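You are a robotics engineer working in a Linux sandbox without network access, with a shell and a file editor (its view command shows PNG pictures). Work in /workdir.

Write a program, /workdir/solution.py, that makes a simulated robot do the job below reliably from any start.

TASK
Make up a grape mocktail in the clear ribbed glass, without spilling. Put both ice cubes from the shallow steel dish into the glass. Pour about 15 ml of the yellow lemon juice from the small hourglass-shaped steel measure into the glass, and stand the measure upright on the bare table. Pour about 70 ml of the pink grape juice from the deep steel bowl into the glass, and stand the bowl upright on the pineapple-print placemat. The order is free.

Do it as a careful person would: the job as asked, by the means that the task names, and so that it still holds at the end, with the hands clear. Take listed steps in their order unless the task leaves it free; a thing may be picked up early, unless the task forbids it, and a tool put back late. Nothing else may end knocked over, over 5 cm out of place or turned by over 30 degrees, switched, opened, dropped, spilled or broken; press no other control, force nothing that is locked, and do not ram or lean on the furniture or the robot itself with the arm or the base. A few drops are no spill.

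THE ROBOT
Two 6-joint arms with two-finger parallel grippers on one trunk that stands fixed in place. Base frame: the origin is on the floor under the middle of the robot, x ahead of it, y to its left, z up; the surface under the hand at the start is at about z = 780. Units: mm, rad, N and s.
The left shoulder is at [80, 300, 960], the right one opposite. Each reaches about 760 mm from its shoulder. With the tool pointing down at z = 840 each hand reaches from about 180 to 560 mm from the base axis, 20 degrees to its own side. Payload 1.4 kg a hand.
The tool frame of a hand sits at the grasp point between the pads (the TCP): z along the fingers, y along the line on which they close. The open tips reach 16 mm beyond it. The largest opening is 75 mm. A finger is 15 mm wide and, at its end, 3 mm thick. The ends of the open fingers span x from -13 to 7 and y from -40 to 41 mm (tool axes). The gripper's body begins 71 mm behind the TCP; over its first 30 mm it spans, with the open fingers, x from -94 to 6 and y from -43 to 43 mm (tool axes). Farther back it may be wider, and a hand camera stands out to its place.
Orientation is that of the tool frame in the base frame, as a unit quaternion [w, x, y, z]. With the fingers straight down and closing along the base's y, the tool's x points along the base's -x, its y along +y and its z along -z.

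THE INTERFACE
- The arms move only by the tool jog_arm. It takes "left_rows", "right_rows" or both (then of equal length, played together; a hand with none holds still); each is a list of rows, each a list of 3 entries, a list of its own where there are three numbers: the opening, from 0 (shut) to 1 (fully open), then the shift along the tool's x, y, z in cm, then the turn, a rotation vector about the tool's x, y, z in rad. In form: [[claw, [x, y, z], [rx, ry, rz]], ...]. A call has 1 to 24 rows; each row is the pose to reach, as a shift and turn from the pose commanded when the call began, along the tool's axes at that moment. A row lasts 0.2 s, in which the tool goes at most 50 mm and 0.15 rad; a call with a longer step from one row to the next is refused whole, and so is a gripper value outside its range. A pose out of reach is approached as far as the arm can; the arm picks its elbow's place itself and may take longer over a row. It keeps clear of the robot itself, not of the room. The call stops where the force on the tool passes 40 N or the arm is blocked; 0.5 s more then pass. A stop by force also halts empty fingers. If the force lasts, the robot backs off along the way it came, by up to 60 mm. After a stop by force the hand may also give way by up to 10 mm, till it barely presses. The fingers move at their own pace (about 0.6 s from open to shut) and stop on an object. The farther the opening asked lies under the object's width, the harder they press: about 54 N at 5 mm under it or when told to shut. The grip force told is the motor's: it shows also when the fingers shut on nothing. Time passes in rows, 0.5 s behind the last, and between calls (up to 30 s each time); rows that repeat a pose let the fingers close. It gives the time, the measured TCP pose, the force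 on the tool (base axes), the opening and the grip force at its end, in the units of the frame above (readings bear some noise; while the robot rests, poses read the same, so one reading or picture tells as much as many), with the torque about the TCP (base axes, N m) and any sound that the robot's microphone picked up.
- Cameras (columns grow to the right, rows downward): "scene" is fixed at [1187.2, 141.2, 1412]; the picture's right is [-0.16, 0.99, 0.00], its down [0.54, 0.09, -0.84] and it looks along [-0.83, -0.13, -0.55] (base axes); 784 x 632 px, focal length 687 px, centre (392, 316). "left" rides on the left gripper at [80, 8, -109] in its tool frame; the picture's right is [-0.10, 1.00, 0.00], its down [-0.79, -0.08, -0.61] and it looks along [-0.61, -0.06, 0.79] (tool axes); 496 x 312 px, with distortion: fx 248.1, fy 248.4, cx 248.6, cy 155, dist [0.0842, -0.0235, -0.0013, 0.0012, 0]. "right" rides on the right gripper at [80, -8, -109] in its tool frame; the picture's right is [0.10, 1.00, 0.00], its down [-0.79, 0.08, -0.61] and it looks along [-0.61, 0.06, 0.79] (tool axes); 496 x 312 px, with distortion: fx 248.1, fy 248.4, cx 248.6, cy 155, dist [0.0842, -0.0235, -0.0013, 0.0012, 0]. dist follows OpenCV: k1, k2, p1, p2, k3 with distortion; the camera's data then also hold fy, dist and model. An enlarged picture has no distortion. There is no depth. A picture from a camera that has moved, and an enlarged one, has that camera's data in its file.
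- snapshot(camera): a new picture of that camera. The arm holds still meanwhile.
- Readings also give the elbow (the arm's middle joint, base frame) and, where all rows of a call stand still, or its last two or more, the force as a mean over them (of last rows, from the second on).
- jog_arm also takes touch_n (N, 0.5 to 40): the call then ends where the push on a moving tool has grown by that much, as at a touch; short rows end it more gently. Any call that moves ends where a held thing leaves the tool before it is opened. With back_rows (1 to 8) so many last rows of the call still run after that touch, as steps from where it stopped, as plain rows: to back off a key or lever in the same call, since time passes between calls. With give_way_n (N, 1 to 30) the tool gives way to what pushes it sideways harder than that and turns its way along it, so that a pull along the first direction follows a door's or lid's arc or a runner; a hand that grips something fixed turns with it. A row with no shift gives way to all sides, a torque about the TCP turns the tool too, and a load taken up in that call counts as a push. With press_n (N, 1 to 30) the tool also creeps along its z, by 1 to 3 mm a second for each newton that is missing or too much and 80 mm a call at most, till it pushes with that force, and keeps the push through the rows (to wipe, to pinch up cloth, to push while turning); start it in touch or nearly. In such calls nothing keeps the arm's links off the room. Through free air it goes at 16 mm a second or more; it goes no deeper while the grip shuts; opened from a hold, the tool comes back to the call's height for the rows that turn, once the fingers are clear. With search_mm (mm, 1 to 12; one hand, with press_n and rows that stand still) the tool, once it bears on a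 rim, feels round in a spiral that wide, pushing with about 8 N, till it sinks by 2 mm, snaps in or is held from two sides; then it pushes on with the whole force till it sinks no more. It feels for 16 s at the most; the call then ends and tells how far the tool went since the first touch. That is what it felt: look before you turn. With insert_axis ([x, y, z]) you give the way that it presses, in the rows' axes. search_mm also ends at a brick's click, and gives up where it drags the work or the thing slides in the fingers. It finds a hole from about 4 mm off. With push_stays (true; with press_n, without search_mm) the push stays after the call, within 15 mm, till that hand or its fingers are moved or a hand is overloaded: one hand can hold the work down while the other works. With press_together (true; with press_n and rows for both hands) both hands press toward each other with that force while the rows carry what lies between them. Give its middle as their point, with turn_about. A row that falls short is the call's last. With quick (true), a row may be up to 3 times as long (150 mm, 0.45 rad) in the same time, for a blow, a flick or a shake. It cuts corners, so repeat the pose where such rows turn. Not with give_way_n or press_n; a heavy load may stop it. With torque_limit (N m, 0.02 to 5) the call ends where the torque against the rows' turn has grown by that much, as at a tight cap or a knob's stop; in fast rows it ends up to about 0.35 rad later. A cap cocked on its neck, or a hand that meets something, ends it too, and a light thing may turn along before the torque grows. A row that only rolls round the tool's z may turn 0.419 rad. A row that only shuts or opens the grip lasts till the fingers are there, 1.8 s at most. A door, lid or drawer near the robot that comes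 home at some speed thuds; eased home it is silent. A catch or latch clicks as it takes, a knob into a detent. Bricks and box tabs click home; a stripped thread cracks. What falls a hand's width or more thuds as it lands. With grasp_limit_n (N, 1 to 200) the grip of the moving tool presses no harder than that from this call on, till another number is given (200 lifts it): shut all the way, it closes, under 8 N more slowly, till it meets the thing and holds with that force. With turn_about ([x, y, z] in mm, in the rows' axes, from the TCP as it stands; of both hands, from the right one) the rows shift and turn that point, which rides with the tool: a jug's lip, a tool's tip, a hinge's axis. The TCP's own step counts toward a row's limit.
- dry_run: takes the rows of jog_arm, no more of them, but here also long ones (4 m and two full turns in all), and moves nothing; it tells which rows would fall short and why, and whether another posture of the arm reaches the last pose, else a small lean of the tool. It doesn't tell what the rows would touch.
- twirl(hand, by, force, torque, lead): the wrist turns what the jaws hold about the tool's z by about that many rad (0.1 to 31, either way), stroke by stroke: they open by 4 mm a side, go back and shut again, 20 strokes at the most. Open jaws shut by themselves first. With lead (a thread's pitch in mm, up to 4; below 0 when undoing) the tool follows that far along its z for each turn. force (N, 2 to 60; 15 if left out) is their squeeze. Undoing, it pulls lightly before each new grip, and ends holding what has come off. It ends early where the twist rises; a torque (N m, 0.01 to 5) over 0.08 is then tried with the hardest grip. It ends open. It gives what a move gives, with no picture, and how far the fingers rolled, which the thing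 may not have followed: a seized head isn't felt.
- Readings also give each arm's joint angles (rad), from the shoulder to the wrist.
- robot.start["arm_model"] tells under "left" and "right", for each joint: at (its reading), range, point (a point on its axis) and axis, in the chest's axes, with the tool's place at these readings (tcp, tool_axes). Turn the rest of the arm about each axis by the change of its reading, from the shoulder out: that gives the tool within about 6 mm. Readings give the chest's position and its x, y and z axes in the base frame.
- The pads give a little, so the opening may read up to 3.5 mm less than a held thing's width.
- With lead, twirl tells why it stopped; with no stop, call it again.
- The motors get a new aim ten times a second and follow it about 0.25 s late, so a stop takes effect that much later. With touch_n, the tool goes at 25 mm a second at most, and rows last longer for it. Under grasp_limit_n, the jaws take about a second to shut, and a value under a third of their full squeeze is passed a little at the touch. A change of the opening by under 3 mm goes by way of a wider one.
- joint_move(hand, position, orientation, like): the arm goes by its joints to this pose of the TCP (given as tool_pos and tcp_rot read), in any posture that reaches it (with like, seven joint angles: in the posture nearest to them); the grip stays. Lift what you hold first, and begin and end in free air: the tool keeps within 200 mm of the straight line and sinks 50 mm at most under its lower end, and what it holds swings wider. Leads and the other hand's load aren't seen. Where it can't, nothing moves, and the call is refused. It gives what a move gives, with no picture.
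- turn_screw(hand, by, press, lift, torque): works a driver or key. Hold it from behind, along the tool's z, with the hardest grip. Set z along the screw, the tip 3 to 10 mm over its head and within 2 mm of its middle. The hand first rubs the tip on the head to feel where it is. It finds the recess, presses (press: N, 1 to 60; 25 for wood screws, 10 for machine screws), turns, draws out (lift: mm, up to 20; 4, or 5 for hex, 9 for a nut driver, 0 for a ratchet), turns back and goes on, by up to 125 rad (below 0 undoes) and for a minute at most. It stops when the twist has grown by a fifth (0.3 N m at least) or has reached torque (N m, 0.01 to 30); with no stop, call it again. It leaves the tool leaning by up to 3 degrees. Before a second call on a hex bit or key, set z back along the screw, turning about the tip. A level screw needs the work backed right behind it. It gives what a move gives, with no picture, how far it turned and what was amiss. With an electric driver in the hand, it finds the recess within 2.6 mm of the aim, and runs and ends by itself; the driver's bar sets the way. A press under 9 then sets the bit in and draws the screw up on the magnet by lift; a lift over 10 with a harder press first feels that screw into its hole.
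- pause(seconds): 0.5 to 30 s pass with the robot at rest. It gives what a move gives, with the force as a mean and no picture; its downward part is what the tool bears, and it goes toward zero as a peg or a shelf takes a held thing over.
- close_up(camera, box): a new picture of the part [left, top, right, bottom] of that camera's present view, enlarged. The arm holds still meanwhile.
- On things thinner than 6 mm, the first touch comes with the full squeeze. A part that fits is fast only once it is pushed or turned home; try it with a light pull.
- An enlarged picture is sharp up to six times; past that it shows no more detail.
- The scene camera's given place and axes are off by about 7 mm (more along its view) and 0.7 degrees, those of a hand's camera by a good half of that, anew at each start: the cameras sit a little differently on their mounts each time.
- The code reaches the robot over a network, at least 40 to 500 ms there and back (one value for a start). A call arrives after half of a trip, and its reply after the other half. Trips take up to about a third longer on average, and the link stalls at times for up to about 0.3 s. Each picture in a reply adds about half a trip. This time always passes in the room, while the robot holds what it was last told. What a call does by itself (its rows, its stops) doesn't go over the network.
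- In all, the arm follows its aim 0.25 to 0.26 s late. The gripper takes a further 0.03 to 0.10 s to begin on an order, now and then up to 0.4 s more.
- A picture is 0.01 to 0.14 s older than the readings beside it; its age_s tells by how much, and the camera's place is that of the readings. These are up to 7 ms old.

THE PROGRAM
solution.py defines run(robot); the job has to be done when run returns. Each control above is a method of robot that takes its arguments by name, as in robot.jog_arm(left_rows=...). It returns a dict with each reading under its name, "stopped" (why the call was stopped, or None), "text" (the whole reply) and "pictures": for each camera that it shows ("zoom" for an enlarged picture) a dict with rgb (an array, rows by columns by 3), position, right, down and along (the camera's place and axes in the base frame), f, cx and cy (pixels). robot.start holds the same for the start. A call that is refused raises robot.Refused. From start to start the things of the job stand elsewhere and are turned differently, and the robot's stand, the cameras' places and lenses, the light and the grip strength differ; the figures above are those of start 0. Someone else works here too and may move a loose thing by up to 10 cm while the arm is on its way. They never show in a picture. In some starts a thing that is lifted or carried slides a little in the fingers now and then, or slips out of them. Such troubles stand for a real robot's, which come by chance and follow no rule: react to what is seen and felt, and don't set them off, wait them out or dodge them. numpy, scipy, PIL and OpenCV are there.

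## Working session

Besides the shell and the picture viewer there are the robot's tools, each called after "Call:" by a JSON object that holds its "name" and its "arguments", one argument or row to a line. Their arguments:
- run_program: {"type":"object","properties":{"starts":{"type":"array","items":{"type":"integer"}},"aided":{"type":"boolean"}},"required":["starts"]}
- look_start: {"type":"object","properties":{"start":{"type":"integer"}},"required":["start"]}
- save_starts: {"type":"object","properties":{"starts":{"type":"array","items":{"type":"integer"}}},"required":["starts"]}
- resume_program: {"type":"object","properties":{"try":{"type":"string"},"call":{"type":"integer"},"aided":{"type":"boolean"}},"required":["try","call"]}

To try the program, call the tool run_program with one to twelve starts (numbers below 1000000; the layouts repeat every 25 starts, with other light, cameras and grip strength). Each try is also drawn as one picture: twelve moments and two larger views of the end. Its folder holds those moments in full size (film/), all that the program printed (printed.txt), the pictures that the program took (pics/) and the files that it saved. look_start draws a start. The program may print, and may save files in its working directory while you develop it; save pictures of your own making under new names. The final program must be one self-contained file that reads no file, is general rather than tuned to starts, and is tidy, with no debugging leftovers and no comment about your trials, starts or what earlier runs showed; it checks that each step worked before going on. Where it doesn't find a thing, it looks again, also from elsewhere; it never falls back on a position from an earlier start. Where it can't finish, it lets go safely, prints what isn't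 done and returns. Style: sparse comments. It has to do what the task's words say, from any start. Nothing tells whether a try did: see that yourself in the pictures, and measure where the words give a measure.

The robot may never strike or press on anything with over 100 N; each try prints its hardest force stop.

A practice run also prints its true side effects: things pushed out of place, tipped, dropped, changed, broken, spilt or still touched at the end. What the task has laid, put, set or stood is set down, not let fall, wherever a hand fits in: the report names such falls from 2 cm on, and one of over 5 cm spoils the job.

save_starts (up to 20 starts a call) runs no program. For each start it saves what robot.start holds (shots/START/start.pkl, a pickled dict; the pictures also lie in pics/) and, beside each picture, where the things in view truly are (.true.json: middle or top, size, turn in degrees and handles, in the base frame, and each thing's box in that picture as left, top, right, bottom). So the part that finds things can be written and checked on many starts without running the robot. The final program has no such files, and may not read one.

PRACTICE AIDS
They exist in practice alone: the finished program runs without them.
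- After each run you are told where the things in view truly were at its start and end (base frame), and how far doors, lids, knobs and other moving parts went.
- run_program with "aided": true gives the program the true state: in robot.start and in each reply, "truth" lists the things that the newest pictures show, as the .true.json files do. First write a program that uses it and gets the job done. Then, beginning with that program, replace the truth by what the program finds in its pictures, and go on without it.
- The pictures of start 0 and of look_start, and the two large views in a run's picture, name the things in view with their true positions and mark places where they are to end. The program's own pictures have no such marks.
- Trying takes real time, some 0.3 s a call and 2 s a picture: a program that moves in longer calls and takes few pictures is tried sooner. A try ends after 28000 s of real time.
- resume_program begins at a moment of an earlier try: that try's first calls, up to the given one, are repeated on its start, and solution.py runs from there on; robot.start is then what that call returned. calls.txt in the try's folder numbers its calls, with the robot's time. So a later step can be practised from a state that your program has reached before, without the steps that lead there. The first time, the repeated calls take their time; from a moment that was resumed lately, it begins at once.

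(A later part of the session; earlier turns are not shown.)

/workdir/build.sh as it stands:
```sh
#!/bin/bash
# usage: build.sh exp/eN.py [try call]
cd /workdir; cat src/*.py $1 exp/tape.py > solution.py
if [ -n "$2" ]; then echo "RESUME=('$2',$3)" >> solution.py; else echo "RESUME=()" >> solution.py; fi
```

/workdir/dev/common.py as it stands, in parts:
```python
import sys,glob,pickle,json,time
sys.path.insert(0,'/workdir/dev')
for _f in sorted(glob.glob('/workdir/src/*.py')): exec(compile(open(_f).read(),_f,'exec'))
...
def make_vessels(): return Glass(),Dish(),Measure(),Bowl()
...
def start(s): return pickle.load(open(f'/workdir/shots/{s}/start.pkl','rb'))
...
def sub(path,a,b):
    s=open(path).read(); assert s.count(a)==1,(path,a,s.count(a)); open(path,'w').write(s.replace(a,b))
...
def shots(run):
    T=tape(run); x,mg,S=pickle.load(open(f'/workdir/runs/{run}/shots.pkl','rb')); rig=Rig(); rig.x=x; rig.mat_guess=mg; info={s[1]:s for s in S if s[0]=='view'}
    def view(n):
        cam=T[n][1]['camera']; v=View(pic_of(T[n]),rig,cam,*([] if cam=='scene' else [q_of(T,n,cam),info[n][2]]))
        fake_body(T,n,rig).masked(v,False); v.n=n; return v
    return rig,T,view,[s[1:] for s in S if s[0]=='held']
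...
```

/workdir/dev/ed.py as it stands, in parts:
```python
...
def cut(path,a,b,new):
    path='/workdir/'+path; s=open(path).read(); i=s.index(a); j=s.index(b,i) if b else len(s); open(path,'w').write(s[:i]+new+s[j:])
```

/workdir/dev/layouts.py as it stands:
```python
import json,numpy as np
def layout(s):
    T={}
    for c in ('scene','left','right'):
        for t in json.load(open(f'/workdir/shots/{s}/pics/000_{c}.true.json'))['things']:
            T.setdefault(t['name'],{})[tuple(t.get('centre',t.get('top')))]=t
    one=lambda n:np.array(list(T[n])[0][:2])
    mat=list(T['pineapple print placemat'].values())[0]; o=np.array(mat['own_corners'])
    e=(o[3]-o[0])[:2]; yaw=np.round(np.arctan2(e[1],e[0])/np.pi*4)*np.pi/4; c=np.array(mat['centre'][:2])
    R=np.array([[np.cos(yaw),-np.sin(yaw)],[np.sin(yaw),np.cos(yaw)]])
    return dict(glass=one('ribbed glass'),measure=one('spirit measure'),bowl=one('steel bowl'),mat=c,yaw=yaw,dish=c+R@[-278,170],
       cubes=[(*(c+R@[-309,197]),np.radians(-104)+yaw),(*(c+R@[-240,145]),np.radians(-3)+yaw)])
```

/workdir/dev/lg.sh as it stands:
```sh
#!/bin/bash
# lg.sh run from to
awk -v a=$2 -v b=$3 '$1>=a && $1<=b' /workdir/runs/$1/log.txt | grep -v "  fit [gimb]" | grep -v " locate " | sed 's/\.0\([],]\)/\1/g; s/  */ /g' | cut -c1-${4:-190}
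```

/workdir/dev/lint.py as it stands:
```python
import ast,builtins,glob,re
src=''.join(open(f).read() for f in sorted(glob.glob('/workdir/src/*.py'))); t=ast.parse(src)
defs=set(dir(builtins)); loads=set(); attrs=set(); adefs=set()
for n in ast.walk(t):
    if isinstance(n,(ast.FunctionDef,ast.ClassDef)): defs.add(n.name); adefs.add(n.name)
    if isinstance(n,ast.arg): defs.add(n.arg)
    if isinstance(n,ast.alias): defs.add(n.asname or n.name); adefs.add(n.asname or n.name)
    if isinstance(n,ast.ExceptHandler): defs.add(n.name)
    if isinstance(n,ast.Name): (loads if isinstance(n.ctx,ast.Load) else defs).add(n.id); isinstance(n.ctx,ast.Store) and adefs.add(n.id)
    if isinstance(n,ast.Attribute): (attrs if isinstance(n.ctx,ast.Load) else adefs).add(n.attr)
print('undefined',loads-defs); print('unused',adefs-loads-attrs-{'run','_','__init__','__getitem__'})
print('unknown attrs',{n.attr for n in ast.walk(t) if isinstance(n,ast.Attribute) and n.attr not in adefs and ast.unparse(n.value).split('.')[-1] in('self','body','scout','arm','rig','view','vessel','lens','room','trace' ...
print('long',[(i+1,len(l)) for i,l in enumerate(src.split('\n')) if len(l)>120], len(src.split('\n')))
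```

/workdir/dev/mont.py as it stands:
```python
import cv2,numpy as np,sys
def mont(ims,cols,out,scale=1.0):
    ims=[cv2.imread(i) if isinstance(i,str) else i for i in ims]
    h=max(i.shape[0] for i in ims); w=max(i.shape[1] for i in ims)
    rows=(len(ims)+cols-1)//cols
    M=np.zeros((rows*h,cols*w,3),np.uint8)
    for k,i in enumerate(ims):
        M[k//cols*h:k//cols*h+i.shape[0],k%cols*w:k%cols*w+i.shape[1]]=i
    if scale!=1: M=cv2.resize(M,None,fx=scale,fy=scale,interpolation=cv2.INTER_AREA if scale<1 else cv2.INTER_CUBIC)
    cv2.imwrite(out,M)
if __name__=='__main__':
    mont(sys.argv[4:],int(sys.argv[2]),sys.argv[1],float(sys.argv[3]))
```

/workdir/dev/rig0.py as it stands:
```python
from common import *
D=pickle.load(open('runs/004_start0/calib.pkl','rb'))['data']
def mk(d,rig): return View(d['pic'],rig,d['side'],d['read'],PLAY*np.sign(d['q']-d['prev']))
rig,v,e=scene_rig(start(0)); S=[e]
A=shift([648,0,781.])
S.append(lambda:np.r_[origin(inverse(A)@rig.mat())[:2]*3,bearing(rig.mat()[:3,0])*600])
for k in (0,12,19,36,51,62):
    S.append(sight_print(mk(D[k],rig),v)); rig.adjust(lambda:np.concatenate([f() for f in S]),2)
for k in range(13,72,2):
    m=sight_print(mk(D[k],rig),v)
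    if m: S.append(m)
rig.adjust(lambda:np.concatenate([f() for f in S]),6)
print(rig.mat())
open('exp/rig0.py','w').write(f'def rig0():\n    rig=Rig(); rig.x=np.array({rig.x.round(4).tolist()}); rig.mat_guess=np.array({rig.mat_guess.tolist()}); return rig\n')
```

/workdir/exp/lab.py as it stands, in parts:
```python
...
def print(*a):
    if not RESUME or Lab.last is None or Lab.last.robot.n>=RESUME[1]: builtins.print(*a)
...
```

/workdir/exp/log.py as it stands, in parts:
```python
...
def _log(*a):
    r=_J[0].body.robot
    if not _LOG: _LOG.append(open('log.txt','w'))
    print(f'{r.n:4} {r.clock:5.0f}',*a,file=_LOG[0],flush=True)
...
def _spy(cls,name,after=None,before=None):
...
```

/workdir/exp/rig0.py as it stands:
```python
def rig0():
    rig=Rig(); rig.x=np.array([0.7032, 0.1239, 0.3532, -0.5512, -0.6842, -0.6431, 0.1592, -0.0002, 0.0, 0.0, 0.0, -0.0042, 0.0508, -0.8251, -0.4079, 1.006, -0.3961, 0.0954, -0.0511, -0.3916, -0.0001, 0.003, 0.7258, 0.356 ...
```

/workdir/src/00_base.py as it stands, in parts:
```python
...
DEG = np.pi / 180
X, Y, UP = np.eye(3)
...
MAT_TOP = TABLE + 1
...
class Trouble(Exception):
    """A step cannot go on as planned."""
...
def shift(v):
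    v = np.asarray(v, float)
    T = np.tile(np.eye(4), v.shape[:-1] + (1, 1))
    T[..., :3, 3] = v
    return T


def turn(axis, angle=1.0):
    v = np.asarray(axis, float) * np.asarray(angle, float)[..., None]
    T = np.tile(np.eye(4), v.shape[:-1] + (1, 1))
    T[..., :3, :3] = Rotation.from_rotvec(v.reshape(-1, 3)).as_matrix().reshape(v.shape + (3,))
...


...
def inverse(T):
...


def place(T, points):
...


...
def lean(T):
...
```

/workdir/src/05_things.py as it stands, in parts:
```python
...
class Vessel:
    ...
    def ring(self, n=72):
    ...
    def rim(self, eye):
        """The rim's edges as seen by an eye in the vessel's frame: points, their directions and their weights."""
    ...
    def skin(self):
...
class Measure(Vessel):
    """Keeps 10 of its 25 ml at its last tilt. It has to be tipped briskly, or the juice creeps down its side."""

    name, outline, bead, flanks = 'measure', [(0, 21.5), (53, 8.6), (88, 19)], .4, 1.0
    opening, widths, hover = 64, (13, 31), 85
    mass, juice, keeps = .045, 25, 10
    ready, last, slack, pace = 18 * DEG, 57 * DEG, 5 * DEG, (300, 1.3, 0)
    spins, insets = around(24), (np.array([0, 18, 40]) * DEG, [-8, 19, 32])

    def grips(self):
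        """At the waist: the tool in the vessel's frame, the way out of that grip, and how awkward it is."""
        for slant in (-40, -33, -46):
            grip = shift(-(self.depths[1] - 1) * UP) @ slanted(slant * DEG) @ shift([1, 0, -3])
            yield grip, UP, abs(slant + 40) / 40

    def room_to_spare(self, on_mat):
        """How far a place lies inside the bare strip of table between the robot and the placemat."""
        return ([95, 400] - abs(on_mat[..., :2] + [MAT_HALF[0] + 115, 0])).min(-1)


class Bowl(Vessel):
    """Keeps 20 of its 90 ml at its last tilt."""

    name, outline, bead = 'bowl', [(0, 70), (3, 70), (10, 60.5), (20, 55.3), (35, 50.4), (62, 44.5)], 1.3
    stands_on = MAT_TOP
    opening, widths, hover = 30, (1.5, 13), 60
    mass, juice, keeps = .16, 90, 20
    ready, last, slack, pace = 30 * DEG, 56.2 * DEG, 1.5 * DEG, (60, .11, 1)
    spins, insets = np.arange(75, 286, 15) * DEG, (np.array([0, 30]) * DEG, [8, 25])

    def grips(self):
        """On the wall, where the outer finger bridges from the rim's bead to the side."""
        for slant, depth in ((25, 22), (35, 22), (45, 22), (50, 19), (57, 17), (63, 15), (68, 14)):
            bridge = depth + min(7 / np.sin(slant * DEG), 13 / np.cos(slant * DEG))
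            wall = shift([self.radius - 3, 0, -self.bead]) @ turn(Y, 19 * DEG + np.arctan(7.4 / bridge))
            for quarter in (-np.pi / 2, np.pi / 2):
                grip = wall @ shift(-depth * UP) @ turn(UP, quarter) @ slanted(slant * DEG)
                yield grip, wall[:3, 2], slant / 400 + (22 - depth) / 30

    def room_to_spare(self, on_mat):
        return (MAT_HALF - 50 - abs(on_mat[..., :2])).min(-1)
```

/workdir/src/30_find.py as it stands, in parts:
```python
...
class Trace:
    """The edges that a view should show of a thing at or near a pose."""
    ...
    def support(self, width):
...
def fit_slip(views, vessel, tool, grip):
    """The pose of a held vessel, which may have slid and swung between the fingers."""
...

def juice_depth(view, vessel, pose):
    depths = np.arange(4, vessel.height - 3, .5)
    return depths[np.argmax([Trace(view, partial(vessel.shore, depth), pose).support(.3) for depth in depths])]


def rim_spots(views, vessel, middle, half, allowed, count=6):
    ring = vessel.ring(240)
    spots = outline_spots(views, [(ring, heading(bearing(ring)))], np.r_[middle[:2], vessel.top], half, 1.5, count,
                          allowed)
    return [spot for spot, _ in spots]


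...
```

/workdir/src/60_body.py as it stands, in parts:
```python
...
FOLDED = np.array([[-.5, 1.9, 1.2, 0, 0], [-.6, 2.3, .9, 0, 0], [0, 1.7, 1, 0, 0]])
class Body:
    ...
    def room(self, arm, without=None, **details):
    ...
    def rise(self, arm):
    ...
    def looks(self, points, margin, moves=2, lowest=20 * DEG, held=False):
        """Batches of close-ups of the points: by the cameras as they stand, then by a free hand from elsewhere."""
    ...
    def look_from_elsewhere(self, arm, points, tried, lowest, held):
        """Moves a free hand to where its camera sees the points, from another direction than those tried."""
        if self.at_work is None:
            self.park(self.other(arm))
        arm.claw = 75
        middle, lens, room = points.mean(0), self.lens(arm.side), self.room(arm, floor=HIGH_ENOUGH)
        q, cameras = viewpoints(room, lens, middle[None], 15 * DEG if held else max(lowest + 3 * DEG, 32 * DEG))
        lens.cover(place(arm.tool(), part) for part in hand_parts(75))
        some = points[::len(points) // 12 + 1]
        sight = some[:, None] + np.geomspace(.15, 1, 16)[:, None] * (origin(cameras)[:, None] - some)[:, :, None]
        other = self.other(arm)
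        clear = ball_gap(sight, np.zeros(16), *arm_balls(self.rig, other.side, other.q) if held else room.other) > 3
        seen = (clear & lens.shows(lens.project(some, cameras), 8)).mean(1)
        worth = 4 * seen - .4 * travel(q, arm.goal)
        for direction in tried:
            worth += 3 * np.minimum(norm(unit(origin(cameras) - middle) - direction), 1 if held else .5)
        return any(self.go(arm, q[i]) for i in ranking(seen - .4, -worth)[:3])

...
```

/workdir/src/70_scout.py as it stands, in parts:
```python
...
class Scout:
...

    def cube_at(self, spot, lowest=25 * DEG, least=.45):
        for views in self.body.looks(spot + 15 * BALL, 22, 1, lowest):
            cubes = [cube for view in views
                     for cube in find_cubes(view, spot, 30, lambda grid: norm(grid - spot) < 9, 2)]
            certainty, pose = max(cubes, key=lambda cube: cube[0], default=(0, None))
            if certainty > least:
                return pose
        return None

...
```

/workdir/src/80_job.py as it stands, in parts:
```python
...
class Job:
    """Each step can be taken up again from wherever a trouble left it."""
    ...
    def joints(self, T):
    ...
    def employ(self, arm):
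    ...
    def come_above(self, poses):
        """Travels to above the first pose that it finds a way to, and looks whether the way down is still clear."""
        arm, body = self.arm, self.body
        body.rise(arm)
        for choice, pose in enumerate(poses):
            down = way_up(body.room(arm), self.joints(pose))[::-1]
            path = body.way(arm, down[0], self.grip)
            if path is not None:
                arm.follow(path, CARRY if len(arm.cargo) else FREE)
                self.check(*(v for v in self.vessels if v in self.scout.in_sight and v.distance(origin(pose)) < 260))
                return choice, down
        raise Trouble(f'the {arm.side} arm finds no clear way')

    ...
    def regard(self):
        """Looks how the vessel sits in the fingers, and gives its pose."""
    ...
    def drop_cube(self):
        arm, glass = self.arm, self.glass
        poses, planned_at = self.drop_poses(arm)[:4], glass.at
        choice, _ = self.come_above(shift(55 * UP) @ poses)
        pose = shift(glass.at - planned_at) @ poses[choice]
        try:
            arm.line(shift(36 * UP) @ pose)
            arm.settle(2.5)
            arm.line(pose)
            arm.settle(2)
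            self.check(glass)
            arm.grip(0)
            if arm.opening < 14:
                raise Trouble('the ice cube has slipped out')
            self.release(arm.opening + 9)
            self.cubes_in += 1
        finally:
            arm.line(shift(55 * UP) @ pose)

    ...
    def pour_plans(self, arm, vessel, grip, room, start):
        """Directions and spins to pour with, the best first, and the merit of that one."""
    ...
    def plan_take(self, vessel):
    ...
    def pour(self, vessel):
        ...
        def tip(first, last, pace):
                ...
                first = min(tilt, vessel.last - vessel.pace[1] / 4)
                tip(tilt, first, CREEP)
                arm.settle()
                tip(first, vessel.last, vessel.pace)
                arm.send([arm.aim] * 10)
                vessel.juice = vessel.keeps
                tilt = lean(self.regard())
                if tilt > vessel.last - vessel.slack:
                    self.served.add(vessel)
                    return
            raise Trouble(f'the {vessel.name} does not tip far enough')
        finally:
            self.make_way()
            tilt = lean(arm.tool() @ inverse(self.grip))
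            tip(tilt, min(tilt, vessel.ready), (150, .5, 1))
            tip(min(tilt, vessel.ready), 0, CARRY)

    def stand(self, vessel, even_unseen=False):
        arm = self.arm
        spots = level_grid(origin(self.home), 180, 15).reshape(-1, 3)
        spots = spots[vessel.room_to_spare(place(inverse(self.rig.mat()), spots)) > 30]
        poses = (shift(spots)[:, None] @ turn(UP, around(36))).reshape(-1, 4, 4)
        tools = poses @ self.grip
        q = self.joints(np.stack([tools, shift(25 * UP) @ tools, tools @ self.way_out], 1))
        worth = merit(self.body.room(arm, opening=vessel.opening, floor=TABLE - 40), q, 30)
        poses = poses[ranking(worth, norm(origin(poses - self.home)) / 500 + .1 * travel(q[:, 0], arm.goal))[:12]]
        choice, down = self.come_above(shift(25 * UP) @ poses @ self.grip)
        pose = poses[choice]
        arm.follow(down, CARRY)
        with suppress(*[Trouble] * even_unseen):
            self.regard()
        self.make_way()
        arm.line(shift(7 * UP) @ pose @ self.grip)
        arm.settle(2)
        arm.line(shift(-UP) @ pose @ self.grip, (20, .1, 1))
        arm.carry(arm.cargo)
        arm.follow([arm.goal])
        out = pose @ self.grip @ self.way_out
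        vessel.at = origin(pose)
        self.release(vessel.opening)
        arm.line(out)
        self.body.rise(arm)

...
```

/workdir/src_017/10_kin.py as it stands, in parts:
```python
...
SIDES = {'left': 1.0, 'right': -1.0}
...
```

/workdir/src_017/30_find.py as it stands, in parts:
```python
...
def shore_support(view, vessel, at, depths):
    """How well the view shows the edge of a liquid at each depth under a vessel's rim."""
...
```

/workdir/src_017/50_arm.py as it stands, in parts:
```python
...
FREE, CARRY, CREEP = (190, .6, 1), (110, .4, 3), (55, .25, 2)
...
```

```bash
cd /workdir && for i in 4 5 6 7; do echo "--- e$i"; cut -c1-170 exp/e$i.py | tail -12; done; dev/lg.sh 018_start2 196 235 120
```

```text
--- e4
    a.send([a.aim]*hold); s.zoom(s.glass.at-30*UP,90,'end'); s.snap(side,'end'); print('tilt',lean(a.tool()@inverse(G))/DEG)
    a.follow(poses(top,pre),(150,.5,1)); s.zoom(s.glass.at-30*UP,90,'back'); a.follow(poses(pre,0),CARRY)
    a.follow(way_in[::-1],CARRY); a.line(s.V0@G); a.settle(); s.snap(side,'rest'); a.load=(0,np.zeros(3)); a.grip(op); a.line(s.V0@shift(lift*way)@G)
    s.zoom(s.glass.at-80*UP,110,'after')
def run(robot):
    s=Lab(robot)
    for a in s.arms.values(): a.line(shift(80*UP)@a.tool(),FREE)
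    ice(s)
    s.watch=['spirit measure']
    pour(s,s.measure,*waist_grip(s.measure,-40*DEG),64,20,around(24),.07,90,18,58,(200,.75,0),10)
    s.watch=['steel bowl']
    pour(s,s.bowl,*rim_grip(s.bowl,50*DEG,1,19),30,6,np.radians(np.arange(75,286,15)),.25,60,32,57,(60,.11,1),10)
--- e5
def run(robot):
    try: go(robot)
    except Done: pass
def go(robot):
    s=Lab(robot)
    for a in s.arms.values(): a.line(shift(80*UP)@a.tool(),FREE)
    ice(s)
    s.watch=['spirit measure']
    pour(s,s.measure,*waist_grip(s.measure,-40*DEG),64,20,around(24),.07,90,18,58,(300,1.3,0),10)
    s.watch=['steel bowl']
    pour(s,s.bowl,*rim_grip(s.bowl,50*DEG,1,19),30,6,np.radians(np.arange(75,286,15)),.25,60,32,57,(60,.11,1),10)
DUMP='measure'
--- e6
def run(robot):
    try: go(robot)
    except Done: pass
def go(robot):
    s=Lab(robot)
    for a in s.arms.values(): a.line(shift(80*UP)@a.tool(),FREE)
    ice(s)
    s.watch=['spirit measure']
    pour(s,s.measure,*waist_grip(s.measure,-40*DEG),64,20,around(24),.07,90,18,58,(200,.75,0),10)
    s.watch=['steel bowl']
    pour(s,s.bowl,*rim_grip(s.bowl,50*DEG,1,19),30,6,np.radians(np.arange(75,286,15)),.25,60,32,57,(60,.11,1),10)
DUMP='bowl'
--- e7
        if n in T: v.at=np.r_[T[n]['centre'][:2],v.top]
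    log=[]
    for v in (dish,glass,measure,bowl):
        if v.at is None: print('no',v.name); continue
        ring=v.at+v.ring(); frame=v.at+v.ring()*(1+25/v.radius)
        views=[b.shoot('scene',frame)]; ns=[robot.n]
        arm=min(b.arms.values(),key=lambda a:norm(root(a.side)-v.at)); b.park(b.other(arm))
        for i in range(3 if v is dish else 1):
            if b.look_from_elsewhere(arm,ring,views,lowest=(58 if v is dish else 38)*DEG): views.append(b.shoot(arm.side,v.at+v.ring()*1.05 if v is dish else frame)); ns.
        at,sup=fit_standing(views,v,v.at); print(v.name,at-v.at,np.round(sup,2),ns); log.append((v.name,ns,[w.q for w in views],[w.hidden for w in views]))
    pickle.dump((rig.x,rig.mat_guess,log),open('rig.pkl','wb'))
    print('end',robot.clock,time.time()-t0)
 199 315 above 0 16 right [1.1 0.4 1.6 0.6 0.8 0.2]
 201 315 fit_held [('scene', 200), ('right', 201)] 4 True
 201 315 HELD [364.2 -5.8 949.5] tilt 0.0 true [([370, -6, 949], 0)] change [-1.4 -0.1 -0.7] [-0.1 -0.2 0. ] opening 6.0
 205 323 fit_held [('scene', 204), ('right', 205)] 4 True
 205 323 HELD [365.5 -11.5 928.2] tilt 30.6 true [([371, -11, 928], 31)] change [ 1.1 -0.5 0.8] [-0.3 0.1 -0. ] opening 
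 213 336 fit_held [('scene', 212), ('right', 213)] 4 False
 213 336 fit_held [('scene', 212), ('right', 213)] 12 False
 214 343 elsewhere left True
 215 343 fit_held [('scene', 212), ('right', 213), ('left', 215)] 4 True
 215 343 HELD [370.7 -22.5 951.8] tilt 56.9 true [([378, -21, 954], 57)] change [-0.8 2.6 -1.4] [ 0.1 -0.2 -0. ] opening
 218 354 == stand bowl
 221 361 above 0 16 right [ 0.4 0.9 0.9 0.4 -0.3 -0.9]
 224 364 fit_held [('scene', 223), ('right', 224)] 4 True
 224 364 HELD [730. -22.8 844.5] tilt 1.0 true [([736, -21, 845], 1)] change [-1.3 0.7 1.8] [-0.3 0.2 -0. ] opening 5.7
 232 374 grip 30 -> 29.8 miss [-0.9 2.6 2.1]
```

```bash
cd /workdir && cat > dev/t30.py <<'EOF'
from common import *
def best(w,v,P):
    return w.camera[0]+'/'.join('%.2f'%max(Trace(w,partial(v.shore,x),P).support(.4) for x in np.arange(a,b+.1,.5)) for a,b in ([(6,19),(22,32)] if v.name=='measure' else [(46.5,52),(55,60)]))
for run in sys.argv[1:]:
    rig,T,view,H=shots(run); V={v.name:v for v in make_vessels()}; o={k:[] for k in V}
    for ns,name,tool,grip in H:
        if lean(tool@inverse(grip))>.2: continue
        v=V[name]; views=[view(n) for n in ns]; R=fit_slip(views,v,tool,grip)
        o[name].append(' '.join(best(w,v,R) for w in views))
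    for name in ('measure','bowl'): print(run[4:],name,'  |  '.join(o[name]),flush=True)
EOF
export OMP_NUM_THREADS=1; (python dev/t30.py 018_start{0,1,2,3} > /tmp/m.txt 2>&1 &  python dev/t30.py 018_start{4,5,6,7} > /tmp/b.txt 2>&1; wait); cat /tmp/m.txt /tmp/b.txt | sort -k2,2 -s
```

```text
start0 bowl s0.79/0.04 r0.00/0.00  |  s0.09/0.54 r0.00/0.00
start1 bowl s0.17/0.01 r0.00/0.00  |  s0.21/0.67 r0.00/0.00
start2 bowl s0.85/0.04 r0.00/0.00  |  s0.30/0.72 r0.00/0.00
start3 bowl s0.70/0.01 r0.00/0.00  |  s0.24/0.64 r0.00/0.00
start4 bowl s0.30/-0.00 l0.00/0.00  |  s0.16/0.56 l0.00/0.00
start5 bowl s0.39/0.00 l0.00/0.00  |  s0.15/0.44 l0.00/0.00
start6 bowl s0.34/0.01 l0.78/0.69  |  s0.17/0.49 l0.13/0.59
start7 bowl s0.36/0.01 r0.00/0.00  |  s0.39/0.63 r0.00/0.00
start0 measure s0.56/0.00 r0.88/0.29  |  s-0.22/0.00 r0.15/0.59
start1 measure s0.82/0.02 r0.50/0.30  |  s-0.05/0.99 r0.08/0.76
start2 measure s0.96/0.03 r0.85/0.29  |  s-0.19/0.32 r0.18/0.45
start3 measure s0.73/0.01 r0.70/0.22  |  s0.00/0.62 r0.13/0.60
start4 measure s0.66/0.01 l0.73/0.30  |  s0.05/0.77 l0.06/0.73
start5 measure s0.93/0.00 l0.79/0.33  |  s-0.17/0.00 l0.07/0.56
start6 measure s0.85/0.01 l0.74/0.33  |  s0.04/0.72 l0.07/0.52
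start7 measure s0.80/-0.02 r0.80/0.28  |  s0.74/-0.04 r0.88/0.29  |  s0.73/-0.02 r0.86/0.30  |  s-0.05/-0.05 r0.09/0.22
```

```bash
cd /workdir && python - <<'EOF'
import sys; sys.path.insert(0,'/workdir/dev')
from ed import *
cut('src/30_find.py','def juice_depth(','def rim_spots(','''def shore_support(view, vessel, pose, depths):
    """How well the view shows the juice's edge somewhere between two depths under a vessel's rim."""
    return max(Trace(view, partial(vessel.shore, depth), pose).support(.4) for depth in np.arange(*depths, .5))


''')
sub('src/70_scout.py','    def cube_at(','''    def level_has_sunk(self, vessel, pose):
        for views in self.body.looks(place(pose, vessel.ring()), 12, 2, 25 * DEG, held=True):
            for view in views:
                higher, right = (shore_support(view, vessel, pose, depths) for depths in vessel.levels)
                if right > max(higher + .1, .33):
                    return True
        return False

    def cube_at(''')
sub('src/05_things.py',"    mass, juice, keeps = .045, 25, 10\n","    mass, juice, keeps, levels = .045, 25, 10, [(6, 19), (22, 33)]\n")
sub('src/05_things.py',"    mass, juice, keeps = .16, 90, 20\n","    mass, juice, keeps, levels = .16, 90, 20, [(46.5, 52), (55, 61)]\n")
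sub('src/05_things.py',"56.2 * DEG, 1.5 * DEG","55.8 * DEG, 1.5 * DEG")
sub('src/05_things.py',"57 * DEG, 5 * DEG","56.5 * DEG, 4 * DEG")
sub('src/60_body.py',"15 * DEG if held else max(lowest + 3 * DEG, 32 * DEG))","np.clip(lowest + 12 * DEG, 15 * DEG, 68 * DEG))")
sub('src/60_body.py',"direction), 1 if held else .5)","direction), .5 if lowest > 0 else 1)")
J='src/80_job.py'
sub(J,'''                    self.served.add(vessel)
                    return
            raise Trouble(f'the {vessel.name} does not tip far enough')
''','''                    break
''')
sub(J,'''            tip(min(tilt, vessel.ready), 0, CARRY)
''','''            tip(min(tilt, vessel.ready), 0, CARRY)
        if not self.scout.level_has_sunk(vessel, self.regard()):
            raise Trouble(f'the juice in the {vessel.name} is not seen at the level that should remain')
        self.served.add(vessel)
''')
sub(J,'''        arm, body = self.arm, self.body
        body.rise(arm)
''','''        arm, body = self.arm, self.body
        body.rise(arm)
''')
sub(J,'''        arm = self.arm
        spots = level_grid''','''        arm = self.arm
        self.employ(arm)
        spots = level_grid''')
sub(J,'''        arm, glass = self.arm, self.glass
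        directions,''','''        arm, glass = self.arm, self.glass
        self.employ(arm)
        directions,''')
sub(J,'''        arm, glass = self.arm, self.glass
        poses, planned_at''','''        arm, glass = self.arm, self.glass
        self.employ(arm)
        poses, planned_at''')
EOF
cat dev/layouts.py | head -30; cat > dev/t31.py <<'EOF'
from common import *
class R0:
    Refused=Exception
def job_at(s):
    r=R0(); r.start=start(s); j=Job(r); L=layout(s%25); j.rig.mat_guess=shift([*L['mat'],MAT_TOP])@turn(UP,L['yaw'])
    for v in j.vessels: v.at=np.r_[L[v.name.split()[-1]],v.top]
    for a in j.body.arms.values(): a.q=a.aim=a.goal=np.r_[.6*SIDES[a.side],FOLDED[0]]
    return j,L
if __name__=='__main__':
  for s in map(int,sys.argv[1:]):
    j,L=job_at(s)
    for v in (j.measure,j.bowl):
        arm,grip,way,facing=j.plan_take(v); room=j.body.room(arm,v,opening=np.mean(v.widths),load=place(inverse(grip),v.skin())); q0=j.rig.joints(arm.side,shift(v.at)@facing@grip)
        d,sp,w=j.pour_plans(arm,v,grip,room,q0); allsp=v.spins; o=[]
        for x in allsp:
            v.spins=np.array([x]); w=j.pour_plans(arm,v,grip,room,q0)[2]
            if w>0: o.append(f'{x/DEG:.0f}:{w:.1f}')
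        print(s,v.name,arm.side,round(sp[0]/DEG),' '.join(o),flush=True)
EOF
export OMP_NUM_THREADS=1; (python dev/t31.py 0 1 2 3 > /tmp/m.txt 2>&1 &  python dev/t31.py 4 5 6 7 > /tmp/b.txt 2>&1; wait); cat /tmp/m.txt /tmp/b.txt | sort -k2,2 -s
```

```text
import json,numpy as np
def layout(s):
    T={}
    for c in ('scene','left','right'):
        for t in json.load(open(f'/workdir/shots/{s}/pics/000_{c}.true.json'))['things']:
            T.setdefault(t['name'],{})[tuple(t.get('centre',t.get('top')))]=t
    one=lambda n:np.array(list(T[n])[0][:2])
    mat=list(T['pineapple print placemat'].values())[0]; o=np.array(mat['own_corners'])
    e=(o[3]-o[0])[:2]; yaw=np.round(np.arctan2(e[1],e[0])/np.pi*4)*np.pi/4; c=np.array(mat['centre'][:2])
    R=np.array([[np.cos(yaw),-np.sin(yaw)],[np.sin(yaw),np.cos(yaw)]])
    return dict(glass=one('ribbed glass'),measure=one('spirit measure'),bowl=one('steel bowl'),mat=c,yaw=yaw,dish=c+R@[-278,170],
       cubes=[(*(c+R@[-309,197]),np.radians(-104)+yaw),(*(c+R@[-240,145]),np.radians(-3)+yaw)])
0 bowl right 195 75:1.1 90:1.1 105:0.9 135:0.5 150:1.1 165:1.1 180:1.1 195:1.1 210:1.1 225:1.1 240:1.0
1 bowl right 210 75:0.7 90:0.8 105:0.9 120:0.8 135:1.1 150:1.1 165:1.1 180:1.1 195:1.1 210:1.1 225:0.8
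2 bowl right 195 75:1.1 90:1.1 105:0.9 120:0.5 135:0.9 150:1.1 165:1.1 180:1.1 195:1.1 210:1.1 225:1.1 240:0.9
3 bowl right 150 75:0.6 90:1.1 105:1.1 120:1.1 135:1.1 150:1.1 165:1.1 180:1.1 195:1.0 210:0.6 255:0.9 270:1.1 285:1.1
4 bowl left 135 75:0.8 90:1.1 105:1.1 120:1.1 135:1.1 150:1.1 165:1.1 180:1.1 195:0.8 255:1.0 270:1.1 285:1.1
5 bowl left 195 75:0.9 90:0.8 105:0.7 120:0.6 135:1.0 150:1.1 165:1.1 180:1.1 195:1.1 210:1.1 225:1.1 240:0.7
6 bowl left 150 90:0.9 105:1.1 120:1.1 135:1.1 150:1.1 165:1.1 180:1.1 195:1.1 210:0.8 225:0.5 255:0.6 270:0.9 285:1.0
7 bowl right 225 75:1.1 90:1.1 105:1.0 120:0.5 165:0.9 180:1.1 195:1.1 210:1.1 225:1.1 240:1.1 255:1.1 270:1.1 285:0.7
0 measure right 165 150:0.7 165:1.0 180:0.8 195:1.0 210:0.7
1 measure right 165 150:0.7 165:1.0 180:0.9 195:1.0 210:0.7
2 measure right 165 150:0.7 165:1.1 180:1.0 195:1.1 210:0.7
3 measure right 165 150:0.7 165:1.1 180:1.0 195:1.1 210:0.7
4 measure left 165 150:0.7 165:1.1 180:0.8 210:0.7
5 measure left 180 150:0.7 165:1.1 180:1.1 195:0.8 210:0.7
6 measure left 195 150:0.7 165:1.1 180:1.1 195:1.1 210:0.7
7 measure right 165 150:0.7 165:1.1 180:0.9 195:1.1 210:0.7
```

```bash
cd /workdir && cat >> exp/log.py <<'EOF'
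_spy(None,'shore_support',lambda o,w,v,P,d:_log('  shore',w.camera,w.n,d,'%.2f'%o))
EOF
python dev/lint.py; ./build.sh exp/log.py; python -c "import solution"
```

```text
undefined set()
unused set()
unknown attrs set()
long [(1283, 121), (1288, 121), (1531, 124), (1545, 124), (1548, 121)] 1701
```

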